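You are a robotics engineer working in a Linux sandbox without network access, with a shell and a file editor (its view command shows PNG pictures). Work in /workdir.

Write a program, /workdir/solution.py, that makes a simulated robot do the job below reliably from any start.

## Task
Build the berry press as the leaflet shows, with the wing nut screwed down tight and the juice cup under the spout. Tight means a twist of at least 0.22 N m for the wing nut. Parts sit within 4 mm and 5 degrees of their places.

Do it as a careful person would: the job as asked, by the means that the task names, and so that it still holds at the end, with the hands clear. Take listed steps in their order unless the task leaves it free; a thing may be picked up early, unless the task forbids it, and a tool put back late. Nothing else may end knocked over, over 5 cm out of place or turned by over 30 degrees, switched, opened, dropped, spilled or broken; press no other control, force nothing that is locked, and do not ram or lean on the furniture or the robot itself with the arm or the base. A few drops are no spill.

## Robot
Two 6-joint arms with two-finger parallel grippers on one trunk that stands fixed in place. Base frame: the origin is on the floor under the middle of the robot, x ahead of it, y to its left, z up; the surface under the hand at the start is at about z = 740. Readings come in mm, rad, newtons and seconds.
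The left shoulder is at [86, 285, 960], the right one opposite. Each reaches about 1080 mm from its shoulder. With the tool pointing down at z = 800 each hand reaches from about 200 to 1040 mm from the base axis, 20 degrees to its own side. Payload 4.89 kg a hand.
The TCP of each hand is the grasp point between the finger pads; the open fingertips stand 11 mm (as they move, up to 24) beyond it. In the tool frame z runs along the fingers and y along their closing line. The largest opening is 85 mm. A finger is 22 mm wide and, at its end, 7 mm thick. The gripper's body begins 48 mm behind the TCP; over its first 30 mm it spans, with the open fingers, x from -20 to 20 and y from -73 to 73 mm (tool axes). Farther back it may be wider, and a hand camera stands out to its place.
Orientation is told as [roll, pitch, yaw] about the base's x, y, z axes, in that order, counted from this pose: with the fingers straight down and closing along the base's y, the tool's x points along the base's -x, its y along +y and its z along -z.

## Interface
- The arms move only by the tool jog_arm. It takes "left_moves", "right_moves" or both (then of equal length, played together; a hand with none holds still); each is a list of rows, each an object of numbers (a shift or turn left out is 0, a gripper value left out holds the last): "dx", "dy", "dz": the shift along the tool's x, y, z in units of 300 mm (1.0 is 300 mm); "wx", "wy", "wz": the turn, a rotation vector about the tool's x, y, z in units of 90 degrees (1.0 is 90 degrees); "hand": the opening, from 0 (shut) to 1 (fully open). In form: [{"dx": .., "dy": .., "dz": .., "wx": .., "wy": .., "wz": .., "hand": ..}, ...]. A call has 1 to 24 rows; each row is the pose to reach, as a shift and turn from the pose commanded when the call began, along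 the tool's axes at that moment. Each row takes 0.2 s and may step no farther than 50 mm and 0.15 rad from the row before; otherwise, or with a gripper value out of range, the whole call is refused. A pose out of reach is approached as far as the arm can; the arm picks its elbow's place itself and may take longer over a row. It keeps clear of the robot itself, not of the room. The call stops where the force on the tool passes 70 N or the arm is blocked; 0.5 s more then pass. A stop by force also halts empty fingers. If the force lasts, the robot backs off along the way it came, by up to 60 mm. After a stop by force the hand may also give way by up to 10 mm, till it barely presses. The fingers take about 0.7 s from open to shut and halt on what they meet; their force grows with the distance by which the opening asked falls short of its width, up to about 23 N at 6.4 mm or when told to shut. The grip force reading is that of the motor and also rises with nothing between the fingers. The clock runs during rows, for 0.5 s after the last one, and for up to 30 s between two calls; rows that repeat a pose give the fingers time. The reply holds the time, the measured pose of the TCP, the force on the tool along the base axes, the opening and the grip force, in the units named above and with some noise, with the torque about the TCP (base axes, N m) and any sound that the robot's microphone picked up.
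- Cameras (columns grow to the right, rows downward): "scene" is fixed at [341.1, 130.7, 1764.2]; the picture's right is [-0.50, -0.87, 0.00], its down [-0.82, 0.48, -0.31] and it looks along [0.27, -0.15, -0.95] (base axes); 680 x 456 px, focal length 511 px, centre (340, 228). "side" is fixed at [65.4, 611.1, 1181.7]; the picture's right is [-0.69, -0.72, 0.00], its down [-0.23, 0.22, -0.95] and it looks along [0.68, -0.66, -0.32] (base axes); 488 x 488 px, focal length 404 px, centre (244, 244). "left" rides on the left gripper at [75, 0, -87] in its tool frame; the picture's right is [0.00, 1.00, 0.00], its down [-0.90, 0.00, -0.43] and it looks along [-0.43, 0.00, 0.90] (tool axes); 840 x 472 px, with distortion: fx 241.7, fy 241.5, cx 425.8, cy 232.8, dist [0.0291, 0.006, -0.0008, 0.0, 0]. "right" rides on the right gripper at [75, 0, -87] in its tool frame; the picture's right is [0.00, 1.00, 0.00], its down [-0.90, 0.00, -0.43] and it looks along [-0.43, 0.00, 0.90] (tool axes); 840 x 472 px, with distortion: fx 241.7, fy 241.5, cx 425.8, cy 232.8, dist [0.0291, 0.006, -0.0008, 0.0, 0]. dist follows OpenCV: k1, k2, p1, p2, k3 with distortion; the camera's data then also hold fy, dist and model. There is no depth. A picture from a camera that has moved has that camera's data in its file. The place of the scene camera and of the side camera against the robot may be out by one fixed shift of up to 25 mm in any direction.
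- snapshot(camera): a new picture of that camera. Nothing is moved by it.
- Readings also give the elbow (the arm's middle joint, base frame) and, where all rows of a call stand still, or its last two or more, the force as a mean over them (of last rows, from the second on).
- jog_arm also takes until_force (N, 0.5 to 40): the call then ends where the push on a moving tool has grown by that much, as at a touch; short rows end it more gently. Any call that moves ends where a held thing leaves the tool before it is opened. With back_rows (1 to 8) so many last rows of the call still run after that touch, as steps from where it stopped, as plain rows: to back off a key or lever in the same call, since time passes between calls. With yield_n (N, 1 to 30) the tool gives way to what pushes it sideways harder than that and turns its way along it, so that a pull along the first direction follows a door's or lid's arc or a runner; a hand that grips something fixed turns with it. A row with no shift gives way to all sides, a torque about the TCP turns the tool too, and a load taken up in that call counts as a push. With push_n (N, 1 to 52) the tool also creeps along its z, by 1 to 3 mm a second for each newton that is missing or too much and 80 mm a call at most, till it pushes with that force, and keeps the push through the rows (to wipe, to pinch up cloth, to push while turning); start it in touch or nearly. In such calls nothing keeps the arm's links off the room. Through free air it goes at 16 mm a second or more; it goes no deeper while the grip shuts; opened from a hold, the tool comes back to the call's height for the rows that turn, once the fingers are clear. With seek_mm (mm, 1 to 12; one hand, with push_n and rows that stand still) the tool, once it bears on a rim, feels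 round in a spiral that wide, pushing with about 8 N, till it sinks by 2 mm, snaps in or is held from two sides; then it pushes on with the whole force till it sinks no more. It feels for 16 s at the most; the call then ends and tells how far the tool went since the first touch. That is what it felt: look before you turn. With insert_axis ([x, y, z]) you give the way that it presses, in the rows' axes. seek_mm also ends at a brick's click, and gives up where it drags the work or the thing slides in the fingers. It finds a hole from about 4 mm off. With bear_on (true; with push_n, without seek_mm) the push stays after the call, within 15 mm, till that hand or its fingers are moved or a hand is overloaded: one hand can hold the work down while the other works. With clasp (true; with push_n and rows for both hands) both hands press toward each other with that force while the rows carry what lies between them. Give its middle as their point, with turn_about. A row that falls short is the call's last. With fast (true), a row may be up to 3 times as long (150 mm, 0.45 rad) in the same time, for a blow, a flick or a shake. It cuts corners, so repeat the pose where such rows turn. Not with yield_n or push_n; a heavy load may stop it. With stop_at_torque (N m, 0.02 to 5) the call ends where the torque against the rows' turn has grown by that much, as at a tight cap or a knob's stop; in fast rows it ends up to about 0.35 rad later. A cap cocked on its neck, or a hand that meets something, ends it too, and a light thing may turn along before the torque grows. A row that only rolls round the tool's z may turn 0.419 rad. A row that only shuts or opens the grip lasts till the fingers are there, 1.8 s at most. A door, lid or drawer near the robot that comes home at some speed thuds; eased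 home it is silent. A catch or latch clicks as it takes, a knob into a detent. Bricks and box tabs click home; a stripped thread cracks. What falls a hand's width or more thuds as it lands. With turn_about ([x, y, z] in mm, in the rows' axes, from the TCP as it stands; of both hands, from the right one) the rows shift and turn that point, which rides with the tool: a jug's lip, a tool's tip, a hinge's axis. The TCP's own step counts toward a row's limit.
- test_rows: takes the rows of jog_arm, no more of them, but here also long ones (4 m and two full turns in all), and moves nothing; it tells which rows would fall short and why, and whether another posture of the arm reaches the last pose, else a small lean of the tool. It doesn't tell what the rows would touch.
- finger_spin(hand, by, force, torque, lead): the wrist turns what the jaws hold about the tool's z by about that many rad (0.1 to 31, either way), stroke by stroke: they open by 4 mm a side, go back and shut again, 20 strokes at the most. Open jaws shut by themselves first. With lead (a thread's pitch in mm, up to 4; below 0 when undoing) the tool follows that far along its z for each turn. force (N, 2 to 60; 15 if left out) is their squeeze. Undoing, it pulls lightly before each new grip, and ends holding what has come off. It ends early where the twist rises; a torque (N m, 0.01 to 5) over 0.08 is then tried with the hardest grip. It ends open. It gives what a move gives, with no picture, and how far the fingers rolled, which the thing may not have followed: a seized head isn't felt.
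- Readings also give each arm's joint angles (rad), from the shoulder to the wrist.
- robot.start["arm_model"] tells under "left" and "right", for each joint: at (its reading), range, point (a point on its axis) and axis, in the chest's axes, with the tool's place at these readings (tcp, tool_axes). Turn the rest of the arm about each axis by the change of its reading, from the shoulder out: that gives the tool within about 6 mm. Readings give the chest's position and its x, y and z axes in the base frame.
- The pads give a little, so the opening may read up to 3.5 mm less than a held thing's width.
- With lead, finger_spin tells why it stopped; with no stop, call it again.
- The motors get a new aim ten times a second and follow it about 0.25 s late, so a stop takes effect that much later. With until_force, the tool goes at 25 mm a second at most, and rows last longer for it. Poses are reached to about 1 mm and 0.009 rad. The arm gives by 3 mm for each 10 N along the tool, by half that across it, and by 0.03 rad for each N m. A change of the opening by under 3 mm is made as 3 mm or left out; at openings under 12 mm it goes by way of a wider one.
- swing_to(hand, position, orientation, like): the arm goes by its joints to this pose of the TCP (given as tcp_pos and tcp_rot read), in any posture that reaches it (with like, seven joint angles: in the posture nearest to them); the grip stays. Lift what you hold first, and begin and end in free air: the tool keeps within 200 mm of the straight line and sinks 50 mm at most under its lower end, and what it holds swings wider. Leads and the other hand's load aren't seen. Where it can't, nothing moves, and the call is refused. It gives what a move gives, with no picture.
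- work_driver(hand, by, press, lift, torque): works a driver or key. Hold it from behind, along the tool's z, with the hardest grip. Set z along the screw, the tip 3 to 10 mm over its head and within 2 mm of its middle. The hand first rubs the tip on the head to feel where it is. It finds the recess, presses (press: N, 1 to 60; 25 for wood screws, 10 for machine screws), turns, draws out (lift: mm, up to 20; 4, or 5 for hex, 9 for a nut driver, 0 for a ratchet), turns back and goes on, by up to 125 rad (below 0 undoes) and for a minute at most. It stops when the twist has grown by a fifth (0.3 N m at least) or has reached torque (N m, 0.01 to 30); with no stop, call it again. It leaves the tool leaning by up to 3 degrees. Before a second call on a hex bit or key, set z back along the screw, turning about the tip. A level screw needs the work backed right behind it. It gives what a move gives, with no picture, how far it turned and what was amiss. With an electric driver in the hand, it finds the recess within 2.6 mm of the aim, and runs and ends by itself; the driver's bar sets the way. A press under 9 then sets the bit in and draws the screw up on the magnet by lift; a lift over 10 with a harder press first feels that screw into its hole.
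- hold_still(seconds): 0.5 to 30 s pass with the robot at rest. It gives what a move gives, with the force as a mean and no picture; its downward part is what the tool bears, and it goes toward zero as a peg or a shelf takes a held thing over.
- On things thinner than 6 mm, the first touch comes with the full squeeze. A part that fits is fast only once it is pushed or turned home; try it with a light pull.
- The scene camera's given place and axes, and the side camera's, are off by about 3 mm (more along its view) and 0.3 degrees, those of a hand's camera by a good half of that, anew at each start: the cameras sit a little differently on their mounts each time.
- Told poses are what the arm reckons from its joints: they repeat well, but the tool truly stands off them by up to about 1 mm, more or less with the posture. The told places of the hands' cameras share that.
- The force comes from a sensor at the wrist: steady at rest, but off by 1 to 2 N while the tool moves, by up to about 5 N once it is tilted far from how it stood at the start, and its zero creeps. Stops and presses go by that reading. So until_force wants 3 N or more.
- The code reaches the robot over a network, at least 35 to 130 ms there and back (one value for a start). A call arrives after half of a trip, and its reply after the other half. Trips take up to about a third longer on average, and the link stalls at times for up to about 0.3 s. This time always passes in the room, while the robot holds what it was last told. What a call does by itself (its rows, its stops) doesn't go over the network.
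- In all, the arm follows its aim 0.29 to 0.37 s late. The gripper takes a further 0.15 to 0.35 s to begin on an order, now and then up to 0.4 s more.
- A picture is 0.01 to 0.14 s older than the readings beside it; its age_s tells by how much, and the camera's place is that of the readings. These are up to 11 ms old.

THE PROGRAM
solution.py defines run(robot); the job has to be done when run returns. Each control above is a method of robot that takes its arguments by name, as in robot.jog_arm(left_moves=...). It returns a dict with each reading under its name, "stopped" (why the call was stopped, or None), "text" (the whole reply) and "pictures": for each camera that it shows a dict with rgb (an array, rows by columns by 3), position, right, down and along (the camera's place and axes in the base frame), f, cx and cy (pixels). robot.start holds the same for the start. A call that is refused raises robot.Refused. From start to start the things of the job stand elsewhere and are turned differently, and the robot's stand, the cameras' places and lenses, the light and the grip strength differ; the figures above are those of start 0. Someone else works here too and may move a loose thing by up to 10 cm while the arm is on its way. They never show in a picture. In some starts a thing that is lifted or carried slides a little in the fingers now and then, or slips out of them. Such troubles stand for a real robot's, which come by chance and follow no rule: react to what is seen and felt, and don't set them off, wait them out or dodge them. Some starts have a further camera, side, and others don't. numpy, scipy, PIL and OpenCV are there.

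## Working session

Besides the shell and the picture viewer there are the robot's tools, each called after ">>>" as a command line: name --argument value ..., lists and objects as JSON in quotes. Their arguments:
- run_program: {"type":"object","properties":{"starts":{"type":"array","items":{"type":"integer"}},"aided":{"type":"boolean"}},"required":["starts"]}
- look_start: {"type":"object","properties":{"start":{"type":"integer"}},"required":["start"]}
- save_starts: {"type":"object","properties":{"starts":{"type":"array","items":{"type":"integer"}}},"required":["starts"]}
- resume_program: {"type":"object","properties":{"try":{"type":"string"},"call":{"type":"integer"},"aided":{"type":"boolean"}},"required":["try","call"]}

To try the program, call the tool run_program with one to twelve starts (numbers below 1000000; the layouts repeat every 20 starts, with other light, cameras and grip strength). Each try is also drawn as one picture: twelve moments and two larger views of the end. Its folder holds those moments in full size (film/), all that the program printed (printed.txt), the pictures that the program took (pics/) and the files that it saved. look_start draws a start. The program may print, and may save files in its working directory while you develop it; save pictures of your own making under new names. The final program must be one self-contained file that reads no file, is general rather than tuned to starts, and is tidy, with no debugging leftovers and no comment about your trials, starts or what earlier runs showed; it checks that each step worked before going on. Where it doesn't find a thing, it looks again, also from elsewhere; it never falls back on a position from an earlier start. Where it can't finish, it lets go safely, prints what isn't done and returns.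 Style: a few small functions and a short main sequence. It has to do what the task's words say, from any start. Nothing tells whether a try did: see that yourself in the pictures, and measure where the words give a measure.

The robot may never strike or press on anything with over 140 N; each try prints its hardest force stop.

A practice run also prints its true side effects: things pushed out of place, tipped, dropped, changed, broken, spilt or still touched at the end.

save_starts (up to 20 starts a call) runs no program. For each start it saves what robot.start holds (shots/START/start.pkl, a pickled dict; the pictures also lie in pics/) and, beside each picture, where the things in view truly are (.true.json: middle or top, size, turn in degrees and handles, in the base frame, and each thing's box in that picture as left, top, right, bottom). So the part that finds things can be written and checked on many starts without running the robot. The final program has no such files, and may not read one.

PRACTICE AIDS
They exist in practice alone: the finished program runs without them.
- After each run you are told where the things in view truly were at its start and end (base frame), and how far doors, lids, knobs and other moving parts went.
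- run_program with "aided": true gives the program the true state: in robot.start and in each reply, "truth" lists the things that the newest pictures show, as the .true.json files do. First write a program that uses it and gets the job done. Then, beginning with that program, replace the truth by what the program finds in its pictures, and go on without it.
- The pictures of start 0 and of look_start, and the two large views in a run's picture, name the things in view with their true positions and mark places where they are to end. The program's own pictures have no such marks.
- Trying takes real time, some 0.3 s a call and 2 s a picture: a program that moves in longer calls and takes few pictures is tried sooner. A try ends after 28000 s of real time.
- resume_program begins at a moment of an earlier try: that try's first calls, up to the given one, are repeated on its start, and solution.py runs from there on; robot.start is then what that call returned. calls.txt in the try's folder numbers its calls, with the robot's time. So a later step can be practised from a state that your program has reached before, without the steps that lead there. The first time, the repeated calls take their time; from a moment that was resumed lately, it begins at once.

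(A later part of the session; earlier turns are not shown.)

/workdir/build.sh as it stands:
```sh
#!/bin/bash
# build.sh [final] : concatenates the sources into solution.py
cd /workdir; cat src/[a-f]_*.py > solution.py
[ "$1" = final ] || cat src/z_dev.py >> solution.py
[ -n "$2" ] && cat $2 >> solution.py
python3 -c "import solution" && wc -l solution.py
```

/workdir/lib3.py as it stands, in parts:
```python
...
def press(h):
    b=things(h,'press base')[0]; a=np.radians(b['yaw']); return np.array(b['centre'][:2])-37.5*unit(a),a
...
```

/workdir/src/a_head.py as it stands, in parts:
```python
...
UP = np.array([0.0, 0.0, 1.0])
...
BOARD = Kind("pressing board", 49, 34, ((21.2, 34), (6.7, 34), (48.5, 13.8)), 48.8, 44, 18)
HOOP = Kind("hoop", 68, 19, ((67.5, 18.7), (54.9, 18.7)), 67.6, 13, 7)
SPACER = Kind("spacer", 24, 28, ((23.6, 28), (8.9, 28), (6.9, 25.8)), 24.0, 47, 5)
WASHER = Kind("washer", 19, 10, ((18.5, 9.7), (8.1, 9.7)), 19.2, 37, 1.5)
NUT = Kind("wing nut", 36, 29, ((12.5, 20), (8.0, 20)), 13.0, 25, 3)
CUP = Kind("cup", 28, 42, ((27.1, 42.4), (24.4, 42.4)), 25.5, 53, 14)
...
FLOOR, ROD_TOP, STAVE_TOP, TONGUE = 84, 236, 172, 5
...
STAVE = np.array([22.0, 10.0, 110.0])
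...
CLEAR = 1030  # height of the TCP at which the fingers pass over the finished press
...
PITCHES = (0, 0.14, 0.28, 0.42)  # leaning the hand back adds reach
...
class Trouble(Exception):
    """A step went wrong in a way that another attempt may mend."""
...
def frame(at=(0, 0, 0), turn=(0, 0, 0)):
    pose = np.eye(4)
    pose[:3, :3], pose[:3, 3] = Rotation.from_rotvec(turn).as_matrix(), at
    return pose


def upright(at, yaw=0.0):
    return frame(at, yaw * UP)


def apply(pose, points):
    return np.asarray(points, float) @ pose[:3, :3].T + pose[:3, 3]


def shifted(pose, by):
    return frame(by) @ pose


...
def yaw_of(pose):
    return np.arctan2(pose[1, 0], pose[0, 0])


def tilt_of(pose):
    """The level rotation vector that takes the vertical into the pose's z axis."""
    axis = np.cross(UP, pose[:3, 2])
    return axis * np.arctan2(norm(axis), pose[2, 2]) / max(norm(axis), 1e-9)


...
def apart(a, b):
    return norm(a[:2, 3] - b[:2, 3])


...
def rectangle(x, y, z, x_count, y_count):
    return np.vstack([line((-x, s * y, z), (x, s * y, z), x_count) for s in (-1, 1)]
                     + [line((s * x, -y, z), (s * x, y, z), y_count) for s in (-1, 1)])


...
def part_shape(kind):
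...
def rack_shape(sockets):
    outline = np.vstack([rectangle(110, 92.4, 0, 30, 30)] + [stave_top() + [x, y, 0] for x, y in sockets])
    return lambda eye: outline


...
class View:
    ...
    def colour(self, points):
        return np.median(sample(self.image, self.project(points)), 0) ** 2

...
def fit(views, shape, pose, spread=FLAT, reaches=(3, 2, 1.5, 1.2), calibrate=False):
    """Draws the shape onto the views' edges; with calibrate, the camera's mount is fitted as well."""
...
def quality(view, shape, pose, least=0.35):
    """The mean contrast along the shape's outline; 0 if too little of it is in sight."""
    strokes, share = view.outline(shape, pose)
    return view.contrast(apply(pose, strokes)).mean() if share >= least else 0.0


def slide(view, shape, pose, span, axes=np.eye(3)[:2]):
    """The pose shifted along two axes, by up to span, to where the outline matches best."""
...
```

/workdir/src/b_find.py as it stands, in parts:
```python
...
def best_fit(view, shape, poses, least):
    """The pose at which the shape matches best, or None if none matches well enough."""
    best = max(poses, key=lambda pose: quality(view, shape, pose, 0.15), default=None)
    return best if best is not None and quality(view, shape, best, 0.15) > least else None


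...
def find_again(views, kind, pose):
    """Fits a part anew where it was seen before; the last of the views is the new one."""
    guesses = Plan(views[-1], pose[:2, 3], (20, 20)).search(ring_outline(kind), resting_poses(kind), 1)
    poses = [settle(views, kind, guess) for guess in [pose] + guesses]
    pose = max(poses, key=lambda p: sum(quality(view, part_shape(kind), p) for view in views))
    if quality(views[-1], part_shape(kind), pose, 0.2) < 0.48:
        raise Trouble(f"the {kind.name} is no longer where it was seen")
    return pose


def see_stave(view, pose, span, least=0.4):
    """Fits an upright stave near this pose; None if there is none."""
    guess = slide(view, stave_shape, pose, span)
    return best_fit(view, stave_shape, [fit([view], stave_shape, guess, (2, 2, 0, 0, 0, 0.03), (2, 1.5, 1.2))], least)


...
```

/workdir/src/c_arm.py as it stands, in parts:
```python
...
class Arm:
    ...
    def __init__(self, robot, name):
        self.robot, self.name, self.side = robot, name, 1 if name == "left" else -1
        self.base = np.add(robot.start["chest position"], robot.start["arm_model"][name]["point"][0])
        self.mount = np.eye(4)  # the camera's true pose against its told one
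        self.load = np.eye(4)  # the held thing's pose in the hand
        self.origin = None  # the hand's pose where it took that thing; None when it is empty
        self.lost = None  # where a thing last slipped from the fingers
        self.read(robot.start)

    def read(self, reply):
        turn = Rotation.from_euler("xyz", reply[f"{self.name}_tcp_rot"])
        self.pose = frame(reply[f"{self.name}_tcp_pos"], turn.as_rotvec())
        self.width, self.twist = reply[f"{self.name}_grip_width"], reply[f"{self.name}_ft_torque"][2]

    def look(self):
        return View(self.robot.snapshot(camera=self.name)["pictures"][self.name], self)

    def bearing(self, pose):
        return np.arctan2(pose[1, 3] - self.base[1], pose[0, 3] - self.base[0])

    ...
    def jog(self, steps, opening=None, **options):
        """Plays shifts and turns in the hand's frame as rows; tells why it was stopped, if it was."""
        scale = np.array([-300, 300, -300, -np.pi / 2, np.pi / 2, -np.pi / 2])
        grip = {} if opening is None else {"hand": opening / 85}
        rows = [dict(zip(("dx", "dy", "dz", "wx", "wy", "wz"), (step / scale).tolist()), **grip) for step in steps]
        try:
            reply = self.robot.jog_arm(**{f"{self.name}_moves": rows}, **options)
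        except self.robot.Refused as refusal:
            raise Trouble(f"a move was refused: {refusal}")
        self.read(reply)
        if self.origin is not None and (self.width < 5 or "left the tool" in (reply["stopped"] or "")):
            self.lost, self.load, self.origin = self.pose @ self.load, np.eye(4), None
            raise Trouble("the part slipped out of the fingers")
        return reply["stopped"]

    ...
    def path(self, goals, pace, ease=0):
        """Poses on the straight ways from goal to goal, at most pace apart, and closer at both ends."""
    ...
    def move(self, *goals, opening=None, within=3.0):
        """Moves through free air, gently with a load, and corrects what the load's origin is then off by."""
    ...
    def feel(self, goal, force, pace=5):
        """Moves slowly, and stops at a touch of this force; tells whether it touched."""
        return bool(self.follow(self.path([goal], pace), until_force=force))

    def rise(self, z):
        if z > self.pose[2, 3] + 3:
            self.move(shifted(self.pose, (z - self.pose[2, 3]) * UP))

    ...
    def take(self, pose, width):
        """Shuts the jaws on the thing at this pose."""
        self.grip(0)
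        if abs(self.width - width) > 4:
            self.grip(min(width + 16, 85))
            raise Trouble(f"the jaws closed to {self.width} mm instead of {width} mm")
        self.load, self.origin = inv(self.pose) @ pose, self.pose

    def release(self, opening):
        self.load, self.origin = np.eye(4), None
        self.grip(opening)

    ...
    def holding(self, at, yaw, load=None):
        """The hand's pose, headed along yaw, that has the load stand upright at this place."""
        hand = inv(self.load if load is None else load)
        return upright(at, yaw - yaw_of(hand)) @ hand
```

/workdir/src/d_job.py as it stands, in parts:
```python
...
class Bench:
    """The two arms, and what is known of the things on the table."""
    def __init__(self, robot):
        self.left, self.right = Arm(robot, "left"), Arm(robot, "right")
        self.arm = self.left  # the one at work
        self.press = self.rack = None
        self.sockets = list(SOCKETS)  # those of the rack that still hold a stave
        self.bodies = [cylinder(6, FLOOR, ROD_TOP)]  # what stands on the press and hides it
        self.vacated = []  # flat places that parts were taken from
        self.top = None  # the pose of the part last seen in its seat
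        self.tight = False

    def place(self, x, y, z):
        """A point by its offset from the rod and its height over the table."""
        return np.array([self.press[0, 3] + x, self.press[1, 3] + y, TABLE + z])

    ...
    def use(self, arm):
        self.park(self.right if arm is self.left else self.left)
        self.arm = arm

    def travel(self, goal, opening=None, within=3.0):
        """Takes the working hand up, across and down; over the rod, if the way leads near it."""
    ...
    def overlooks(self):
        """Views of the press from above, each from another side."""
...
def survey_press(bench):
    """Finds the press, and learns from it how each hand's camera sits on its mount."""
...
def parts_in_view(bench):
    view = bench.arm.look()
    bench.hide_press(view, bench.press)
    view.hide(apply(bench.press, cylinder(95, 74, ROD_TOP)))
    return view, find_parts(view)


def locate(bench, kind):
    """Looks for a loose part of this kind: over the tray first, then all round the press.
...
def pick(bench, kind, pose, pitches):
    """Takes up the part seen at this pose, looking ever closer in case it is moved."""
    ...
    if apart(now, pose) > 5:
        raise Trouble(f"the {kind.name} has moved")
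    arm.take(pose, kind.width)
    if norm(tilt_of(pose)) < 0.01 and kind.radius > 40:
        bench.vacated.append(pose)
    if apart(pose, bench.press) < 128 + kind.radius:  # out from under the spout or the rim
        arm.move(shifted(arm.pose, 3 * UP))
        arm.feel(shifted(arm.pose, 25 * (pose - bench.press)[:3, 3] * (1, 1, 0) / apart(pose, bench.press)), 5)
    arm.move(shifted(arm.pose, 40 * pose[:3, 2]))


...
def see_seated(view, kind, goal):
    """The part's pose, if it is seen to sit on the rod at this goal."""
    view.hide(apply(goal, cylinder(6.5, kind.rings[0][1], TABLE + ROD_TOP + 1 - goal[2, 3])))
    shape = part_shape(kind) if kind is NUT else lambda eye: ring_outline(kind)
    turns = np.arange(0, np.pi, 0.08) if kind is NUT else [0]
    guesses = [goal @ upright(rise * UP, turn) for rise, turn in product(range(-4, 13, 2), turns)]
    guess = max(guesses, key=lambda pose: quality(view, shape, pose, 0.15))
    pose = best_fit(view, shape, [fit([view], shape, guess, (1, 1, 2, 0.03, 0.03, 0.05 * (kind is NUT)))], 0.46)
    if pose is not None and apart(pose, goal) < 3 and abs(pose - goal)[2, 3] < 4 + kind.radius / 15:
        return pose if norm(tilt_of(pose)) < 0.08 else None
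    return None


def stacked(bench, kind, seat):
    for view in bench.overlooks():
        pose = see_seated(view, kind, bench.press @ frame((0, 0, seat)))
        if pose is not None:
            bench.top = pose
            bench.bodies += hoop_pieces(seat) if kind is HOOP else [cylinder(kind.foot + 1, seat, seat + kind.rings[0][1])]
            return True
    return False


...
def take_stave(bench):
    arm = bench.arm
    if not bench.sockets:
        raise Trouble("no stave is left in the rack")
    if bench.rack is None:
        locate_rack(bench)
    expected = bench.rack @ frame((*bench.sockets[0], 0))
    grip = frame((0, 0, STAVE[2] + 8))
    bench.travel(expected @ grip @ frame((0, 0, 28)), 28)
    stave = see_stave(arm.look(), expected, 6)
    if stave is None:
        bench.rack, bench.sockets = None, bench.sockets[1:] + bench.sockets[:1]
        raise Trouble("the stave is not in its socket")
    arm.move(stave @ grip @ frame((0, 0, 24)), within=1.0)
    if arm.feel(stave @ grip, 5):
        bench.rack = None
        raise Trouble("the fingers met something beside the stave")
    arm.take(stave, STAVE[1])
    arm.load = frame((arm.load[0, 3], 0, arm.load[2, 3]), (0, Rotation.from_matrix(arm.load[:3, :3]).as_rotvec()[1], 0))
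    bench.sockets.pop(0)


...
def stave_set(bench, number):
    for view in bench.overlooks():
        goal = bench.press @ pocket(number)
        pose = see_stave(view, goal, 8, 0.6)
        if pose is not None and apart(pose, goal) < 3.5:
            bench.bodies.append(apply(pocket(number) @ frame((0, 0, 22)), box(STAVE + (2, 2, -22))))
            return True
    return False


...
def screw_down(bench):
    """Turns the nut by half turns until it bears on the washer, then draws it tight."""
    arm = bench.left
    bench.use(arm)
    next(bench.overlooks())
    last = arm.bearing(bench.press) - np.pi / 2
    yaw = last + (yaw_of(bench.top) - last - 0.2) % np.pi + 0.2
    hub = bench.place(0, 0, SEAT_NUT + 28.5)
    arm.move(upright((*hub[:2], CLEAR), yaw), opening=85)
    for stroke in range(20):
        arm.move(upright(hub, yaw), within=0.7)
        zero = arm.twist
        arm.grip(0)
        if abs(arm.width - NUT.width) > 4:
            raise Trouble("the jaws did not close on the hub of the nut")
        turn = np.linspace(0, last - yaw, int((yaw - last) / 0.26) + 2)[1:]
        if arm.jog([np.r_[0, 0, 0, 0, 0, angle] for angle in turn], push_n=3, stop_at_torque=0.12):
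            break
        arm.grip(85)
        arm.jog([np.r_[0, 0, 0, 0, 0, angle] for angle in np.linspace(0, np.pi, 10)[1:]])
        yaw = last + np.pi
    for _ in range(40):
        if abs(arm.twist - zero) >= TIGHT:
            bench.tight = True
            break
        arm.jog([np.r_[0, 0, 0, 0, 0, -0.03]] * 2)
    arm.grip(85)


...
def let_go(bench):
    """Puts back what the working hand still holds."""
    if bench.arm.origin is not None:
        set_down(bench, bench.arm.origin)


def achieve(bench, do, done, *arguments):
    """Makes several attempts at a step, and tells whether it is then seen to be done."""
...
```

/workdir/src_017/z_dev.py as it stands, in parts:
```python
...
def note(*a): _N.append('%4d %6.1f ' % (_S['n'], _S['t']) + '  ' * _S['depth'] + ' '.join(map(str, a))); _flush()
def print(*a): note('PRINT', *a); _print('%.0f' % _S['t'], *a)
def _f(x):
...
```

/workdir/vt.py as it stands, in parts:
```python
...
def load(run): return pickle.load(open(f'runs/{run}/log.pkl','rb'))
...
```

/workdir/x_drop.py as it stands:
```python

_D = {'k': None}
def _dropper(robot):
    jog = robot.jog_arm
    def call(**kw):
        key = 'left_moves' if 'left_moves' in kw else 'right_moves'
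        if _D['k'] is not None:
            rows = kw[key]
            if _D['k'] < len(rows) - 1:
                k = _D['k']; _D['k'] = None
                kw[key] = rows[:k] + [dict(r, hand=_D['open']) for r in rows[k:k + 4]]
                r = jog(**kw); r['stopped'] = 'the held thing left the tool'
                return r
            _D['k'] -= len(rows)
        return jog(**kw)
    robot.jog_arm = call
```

```bash
cd /workdir && cp -r src src_021 && python3 - <<'EOF'
def sub(p,a,b):
    s=open(p).read(); assert s.count(a)==1,(a,s.count(a)); open(p,'w').write(s.replace(a,b))
B,C,D='src/b_find.py','src/c_arm.py','src/d_job.py'
sub(B,'''    pose = max(poses, key=lambda p: sum(quality(view, part_shape(kind), p) for view in views))
    if quality(views[-1], part_shape(kind), pose, 0.2) < 0.48:''','''    pose = max(poses, key=lambda p: np.mean([quality(v, part_shape(kind), p) for v in views]) - 0.2 * (apart(p, pose) > 5))
    if quality(views[-1], part_shape(kind), pose, 0.2) < 0.42:''')
sub(B,'''def see_stave(view, pose, span, least=0.4):
    """Fits an upright stave near this pose; None if there is none."""
    guess = slide(view, stave_shape, pose, span)
    return best_fit(view, stave_shape, [fit([view], stave_shape, guess, (2, 2, 0, 0, 0, 0.03), (2, 1.5, 1.2))], least)
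''','''def see_stave(view, pose, span, least):
    """Fits an upright stave near this pose; None if there is none."""
    pose = fit([view], stave_shape, slide(view, stave_shape, pose, span), (2, 2, 0, 0, 0, 0.03), (2, 1.5, 1.2))
    red, green, _ = view.colour(apply(pose, rectangle(7, 2, STAVE[2], 4, 2)[:, 0]))
    return best_fit(view, stave_shape, [pose], least) if green < red < 2.2 * green else None
''')
sub(C,'''        self.lost = None  # where a thing last slipped from the fingers
''','''        self.parted = np.eye(4)  # a thing's pose as it last left the fingers
''')
sub(C,'''            self.lost, self.load, self.origin = self.pose @ self.load, np.eye(4), None
''','''            self.parted, self.load, self.origin = self.held, np.eye(4), None
''')
sub(C,'''        self.load, self.origin = np.eye(4), None
        self.grip(opening)''','''        self.parted, self.load, self.origin = self.held, np.eye(4), None
        self.grip(opening)''')
sub(D,'''    turns = np.arange(0, np.pi, 0.08) if kind is NUT else [0]
    guesses''','''    turns = np.arange(-0.32, 0.33, 0.08) if kind is NUT else [0]
    guesses''')
sub(D,'''0.05 * (kind is NUT)))], 0.46)''','''0.05 * (kind is NUT)))], 0.42 if kind is NUT else 0.46)''')
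sub(D,'''        pose = see_seated(view, kind, bench.press @ frame((0, 0, seat)))
        if pose is not None:
            bench.top = pose
''','''        if see_seated(view, kind, upright(bench.place(0, 0, seat), yaw_of(bench.arm.parted))):
''')
sub(D,'''    """The part's pose, if it is seen to sit on the rod at this goal."""''','''    """Tells whether the part is seen to sit on the rod at this goal."""''')
sub(D,'''    if pose is not None and apart(pose, goal) < 3 and abs(pose - goal)[2, 3] < 4 + kind.radius / 15:
        return pose if norm(tilt_of(pose)) < 0.08 else None
    return None
''','''    return (pose is not None and apart(pose, goal) < 3 and abs(pose - goal)[2, 3] < 4 + kind.radius / 15
            and norm(tilt_of(pose)) < 0.08)
''')
sub(D,'''        self.top = None  # the pose of the part last seen in its seat
''','')
sub(D,'''    expected = bench.rack @ frame((*bench.sockets[0], 0))
    grip = frame((0, 0, STAVE[2] + 8))
    bench.travel(expected @ grip @ frame((0, 0, 28)), 28)
    stave = see_stave(arm.look(), expected, 6)
    if stave is None:
        bench.rack, bench.sockets = None, bench.sockets[1:] + bench.sockets[:1]
        raise Trouble("the stave is not in its socket")
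    arm.move(stave @ grip @ frame((0, 0, 24)), within=1.0)
    if arm.feel(stave @ grip, 5):
        bench.rack = None
        raise Trouble("the fingers met something beside the stave")
    arm.take(stave, STAVE[1])
    arm.load = frame((arm.load[0, 3], 0, arm.load[2, 3]), (0, Rotation.from_matrix(arm.load[:3, :3]).as_rotvec()[1], 0))
    bench.sockets.pop(0)
''','''    socket, grip = frame((*bench.sockets[0], 0)), frame((0, 0, STAVE[2] + 8))
    bench.travel(bench.rack @ socket @ grip @ frame((0, 0, 28)), 28)
    view, shape = arm.look(), rack_shape(bench.sockets)
    bench.rack = best_fit(view, shape, [fit([view], shape, bench.rack, (2, 2, 0, 0, 0, 0.01))], 0.35)
    if bench.rack is None:
        raise Trouble("the rack has moved")
    stave = see_stave(view, bench.rack @ socket, 4, 0.3)
    stave = bench.rack @ socket if stave is None else stave  # where the picture is unclear, the jaws will tell
    arm.move(stave @ grip @ frame((0, 0, 24)), within=1.0)
    if arm.feel(stave @ grip, 5):
        raise Trouble("the fingers met something beside the stave")
    bench.sockets.pop(0)
    arm.take(stave, STAVE[1])
    arm.load = frame((arm.load[0, 3], 0, arm.load[2, 3]), (0, Rotation.from_matrix(arm.load[:3, :3]).as_rotvec()[1], 0))
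''')
sub(D,'''        pose = see_stave(view, goal, 8, 0.6)''','''        pose = see_stave(view, goal, 8, 0.55)''')
sub(D,'''    arm = bench.left
    bench.use(arm)
    next(bench.overlooks())
    last = arm.bearing(bench.press) - np.pi / 2
    yaw = last + (yaw_of(bench.top) - last - 0.2) % np.pi + 0.2
''','''    arm = bench.left
    arm.parted = bench.arm.parted
    bench.use(arm)
    next(bench.overlooks())
    last = arm.bearing(bench.press) - np.pi / 2
    yaw = last + (yaw_of(arm.parted) - last - 0.2) % np.pi + 0.2
''')
sub(D,'''            raise Trouble("the jaws did not close on the hub of the nut")''','''            arm.release(85)
            raise Trouble("the jaws did not close on the hub of the nut")''')
sub(D,'''            break
        arm.grip(85)
''','''            break
        arm.release(85)
''')
sub(D,'''        arm.jog([np.r_[0, 0, 0, 0, 0, -0.03]] * 2)
    arm.grip(85)''','''        arm.jog([np.r_[0, 0, 0, 0, 0, -0.03]] * 2)
    arm.release(85)''')
EOF
grep -n "CLEAR - 25" src/d_job.py; grep -h "take \[" runs/021_start*/notes.txt | awk '{print $0}' | grep -v "w 10\.\|w 9\." | sed 's/.*take //' | awk '{t=$5; print}' | grep -v "t-\?0.00[0-9],-\?0.00[0-9]\] w" | head -40
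```

```text
35:            height = max(height, CLEAR - 25 - (arm.load[2, 3] if near else 150))
[945.3 -142.2 778.2 y0.265 t0.039,-0.136] w 38.0 load [-1.6 -0.3 -26.2 y-0.268 t-0.002,0.141]
[708.6 -228.3 776.7 y0.265 t0.069,-0.274] w 53.3 load [-6.9 0.1 -36.2 y-0.274 t0.005,0.283]
[547.5 -337.8 775.6 y0.263 t0.071,-0.272] w 53.2 load [-6.8 0.4 -35.1 y-0.273 t0.002,0.281]
[702.1 -116.6 793.5 y0.530 t0.210,-0.364] w 44.1 load [-11.9 -0.2 -40.1 y-0.570 t0.003,0.420]
[872.4 -189.9 784.7 y0.267 t0.104,-0.401] w 13.7 load [-7.5 61.2 -32.1 y-0.288 t0.005,0.414]
[901.2 -289.7 780.4 y0.262 t0.103,-0.402] w 47.5 load [-6.2 0.5 -28.3 y-0.283 t0.005,0.415]
[619.5 -227.4 779.1 y0.269 t0.109,-0.402] w 45.6 load [-6.5 0.1 -26.7 y-0.292 t0.002,0.416]
[764.2 -265.0 780.1 y0.260 t0.112,-0.400] w 47.1 load [-6.5 -0.2 -27.8 y-0.285 t-0.005,0.415]
[752.6 -355.8 765.9 y-0.002 t0.001,-0.416] w 36.1 load [-5.4 0.2 -25.9 y0.001 t-0.002,0.416]
[626.2 -116.3 780.8 y1.552 t0.429,-0.008] w 24.7 load [-6.9 -0.1 -28.5 y0.001 t-0.000,0.429]
[646.0 -317.2 775.9 y0.267 t0.077,-0.272] w 53.2 load [-6.3 0.4 -35.6 y-0.272 t-0.002,0.283]
[595.7 -63.2 793.0 y0.529 t0.076,-0.126] w 44.1 load [-3.6 0.2 -40.9 y-0.534 t-0.002,0.147]
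[763.0 -133.0 784.8 y0.525 t0.067,-0.122] w 13.3 load [-2.5 61.3 -32.6 y-0.529 t0.003,0.139]
[799.5 -190.7 779.0 y0.269 t0.039,-0.134] w 47.2 load [-2.4 -0.2 -26.9 y-0.271 t-0.002,0.140]
[773.6 -294.7 768.1 y0.244 t0.034,-0.135] w 46.5 load [-1.8 -0.2 -28.1 y-0.263 t0.000,0.139]
[630.2 -300.4 767.6 y0.262 t0.033,-0.134] w 46.5 load [-2.1 0.4 -27.6 y-0.264 t0.003,0.138]
[515.4 -229.1 777.9 y0.525 t0.073,-0.123] w 38.1 load [-2.5 -0.1 -25.8 y-0.529 t-0.002,0.143]
[517.4 -60.3 780.4 y1.564 t0.140,-0.006] w 24.8 load [-2.7 0.2 -28.3 y0.003 t0.005,0.140]
[681.6 -198.1 788.4 y0.257 t0.072,-0.273] w 53.2 load [-7.7 0.3 -35.7 y-0.267 t-0.000,0.282]
[744.2 -63.0 793.9 y0.517 t0.207,-0.370] w 43.9 load [-12.9 -0.2 -40.1 y-0.557 t0.003,0.424]
[910.0 -134.8 784.8 y0.527 t0.202,-0.361] w 13.7 load [-7.7 61.2 -32.0 y-0.564 t0.007,0.414]
[757.0 -283.0 768.6 y0.264 t0.106,-0.396] w 46.1 load [-6.4 -0.7 -28.4 y-0.286 t0.001,0.410]
[689.5 -270.7 768.9 y1.311 t0.411,-0.113] w 47.5 load [-7.4 0.3 -28.4 y-1.334 t0.004,0.426]
[927.3 -298.6 767.6 y0.255 t0.110,-0.409] w 47.2 load [-6.5 -0.2 -27.3 y-0.280 t-0.003,0.423]
[747.9 -182.9 778.4 y0.267 t0.108,-0.403] w 38.0 load [-6.1 -0.5 -26.2 y-0.290 t0.002,0.417]
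[667.6 -64.7 781.4 y1.583 t0.421,-0.002] w 24.8 load [-6.3 0.1 -29.4 y-0.005 t0.007,0.421]
[875.1 -196.5 788.4 y0.260 t0.069,-0.268] w 53.3 load [-6.8 0.4 -35.9 y-0.269 t0.002,0.277]
[697.2 -162.9 793.7 y0.260 t0.039,-0.138] w 42.5 load [-4.4 0.3 -41.5 y-0.263 t-0.002,0.143]
[876.3 -224.3 784.1 y0.783 t0.101,-0.094] w 13.5 load [-2.3 60.5 -32.4 y-0.788 t-0.005,0.138]
[901.6 -382.4 767.4 y0.009 t-0.004,-0.139] w 46.8 load [-1.4 -0.0 -27.5 y0.002 t0.005,0.139]
[810.2 -370.3 768.1 y1.045 t0.119,-0.067] w 48.0 load [-2.0 -0.4 -28.1 y-1.049 t-0.002,0.136]
[809.0 -370.1 767.7 y1.051 t0.123,-0.068] w 45.5 load [-2.1 -0.7 -27.7 y-1.056 t-0.002,0.140]
[861.6 -293.4 779.6 y0.266 t0.039,-0.136] w 45.5 load [-2.4 -0.0 -27.5 y-0.269 t-0.002,0.141]
[722.6 -403.1 765.6 y0.000 t0.000,-0.143] w 37.5 load [-1.8 -0.6 -25.6 y-0.000 t0.000,0.143]
[617.8 -161.4 780.3 y1.569 t0.138,-0.000] w 24.8 load [-1.9 -0.2 -28.3 y-0.001 t0.000,0.138]
[694.8 -270.8 788.0 y0.258 t0.073,-0.276] w 53.2 load [-6.8 -0.1 -35.5 y-0.268 t-0.000,0.285]
[484.1 -292.1 787.8 y0.269 t0.069,-0.270] w 52.3 load [-6.7 -0.3 -35.3 y-0.278 t0.005,0.279]
[487.2 -290.1 788.7 y0.267 t0.075,-0.274] w 52.3 load [-7.5 -0.1 -36.0 y-0.278 t0.000,0.284]
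[638.6 -171.3 792.2 y0.529 t0.070,-0.116] w 43.2 load [-3.7 0.0 -40.1 y-0.533 t-0.002,0.136]
[847.9 -239.2 785.1 y0.265 t0.034,-0.139] w 13.3 load [-1.6 61.5 -33.0 y-0.267 t0.004,0.143]
```

```bash
cd /workdir && python3 - <<'EOF'
def sub(p,a,b):
    s=open(p).read(); assert s.count(a)==1,(a,s.count(a)); open(p,'w').write(s.replace(a,b))
D='src/d_job.py'
sub(D,'''    arm.move(shifted(arm.pose, 40 * pose[:3, 2]))
''','''    arm.move(shifted(arm.pose, 25 * pose[:3, 2]), arm.holding(apply(arm.held, (0, 0, 45)), yaw_of(arm.pose)))
''')
EOF
cat x_drop.py > x_exp.py; cat >> x_exp.py <<'EOF'
def _run(robot):
    _dropper(robot)
    bench = Bench(robot)
    survey_press(bench)
    rng = np.random.default_rng(int(bench.press[0, 3] * 100))
    achieve(bench, stack, stacked, BOARD, FLOOR)
    for kind, times in ((HOOP, 2), (SPACER, 4), (NUT, 4), (WASHER, 2), (CUP, 3), (SPACER, 4)):
        pose = None
        for t in range(times):
            try:
                if pose is None: pose = locate(bench, kind)
                bench.use(bench.right); arm = bench.right
                pick(bench, kind, pose, PITCHES[2:] if kind is CUP else PITCHES[:3])
                goal = bench.place(-30, -125 - kind.radius, ROD_TOP + 30)
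                goal = pose[:3, 3] * (1, 1, 0) + (goal - pose[:3, 3]) * (1, 1, 0) * rng.uniform(0.1, 1) + goal[2] * UP
                arm.rise(CLEAR)
                rows = len(arm.path([arm.holding(goal, arm.bearing(bench.press))], 26, 2))
                _D.update(k=max(rows - 2, 0), open=min(kind.width + 14, 85) / 85)
                bench.travel(arm.holding(goal, arm.bearing(bench.press)))
                _D['k'] = None; arm.release(85)
            except Trouble as e:
                print(e)
                if 'slipped' not in str(e):
                    let_go(bench); pose = None
                    if 'in sight' in str(e): break
                    continue
            _D['k'] = None
            drop = arm.parted
            bench.travel(frame((min(drop[0, 3] + 45, 900), drop[1, 3], 960 if apart(drop, bench.press) > 250 else CLEAR)), 85)
            view, parts = parts_in_view(bench)
            pose = min((p for k, p in parts if k is kind and apart(p, drop) < 70), key=lambda p: apart(p, drop), default=None)
            note('DROP', kind.name, _f(drop), _f(view), 'FOUND' if pose is not None else 'ODD', _f(pose))
            if pose is None:
                for dx, dy in ((20, 70), (20, -70)):
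                    bench.travel(frame((min(drop[0, 3] + dx, 900), drop[1, 3] + dy, arm.pose[2, 3]))); note('   more', _f(arm.look()))
                if kind is not SPACER: break
EOF
./build.sh dev x_exp.py
```

```text
1254 solution.py
```

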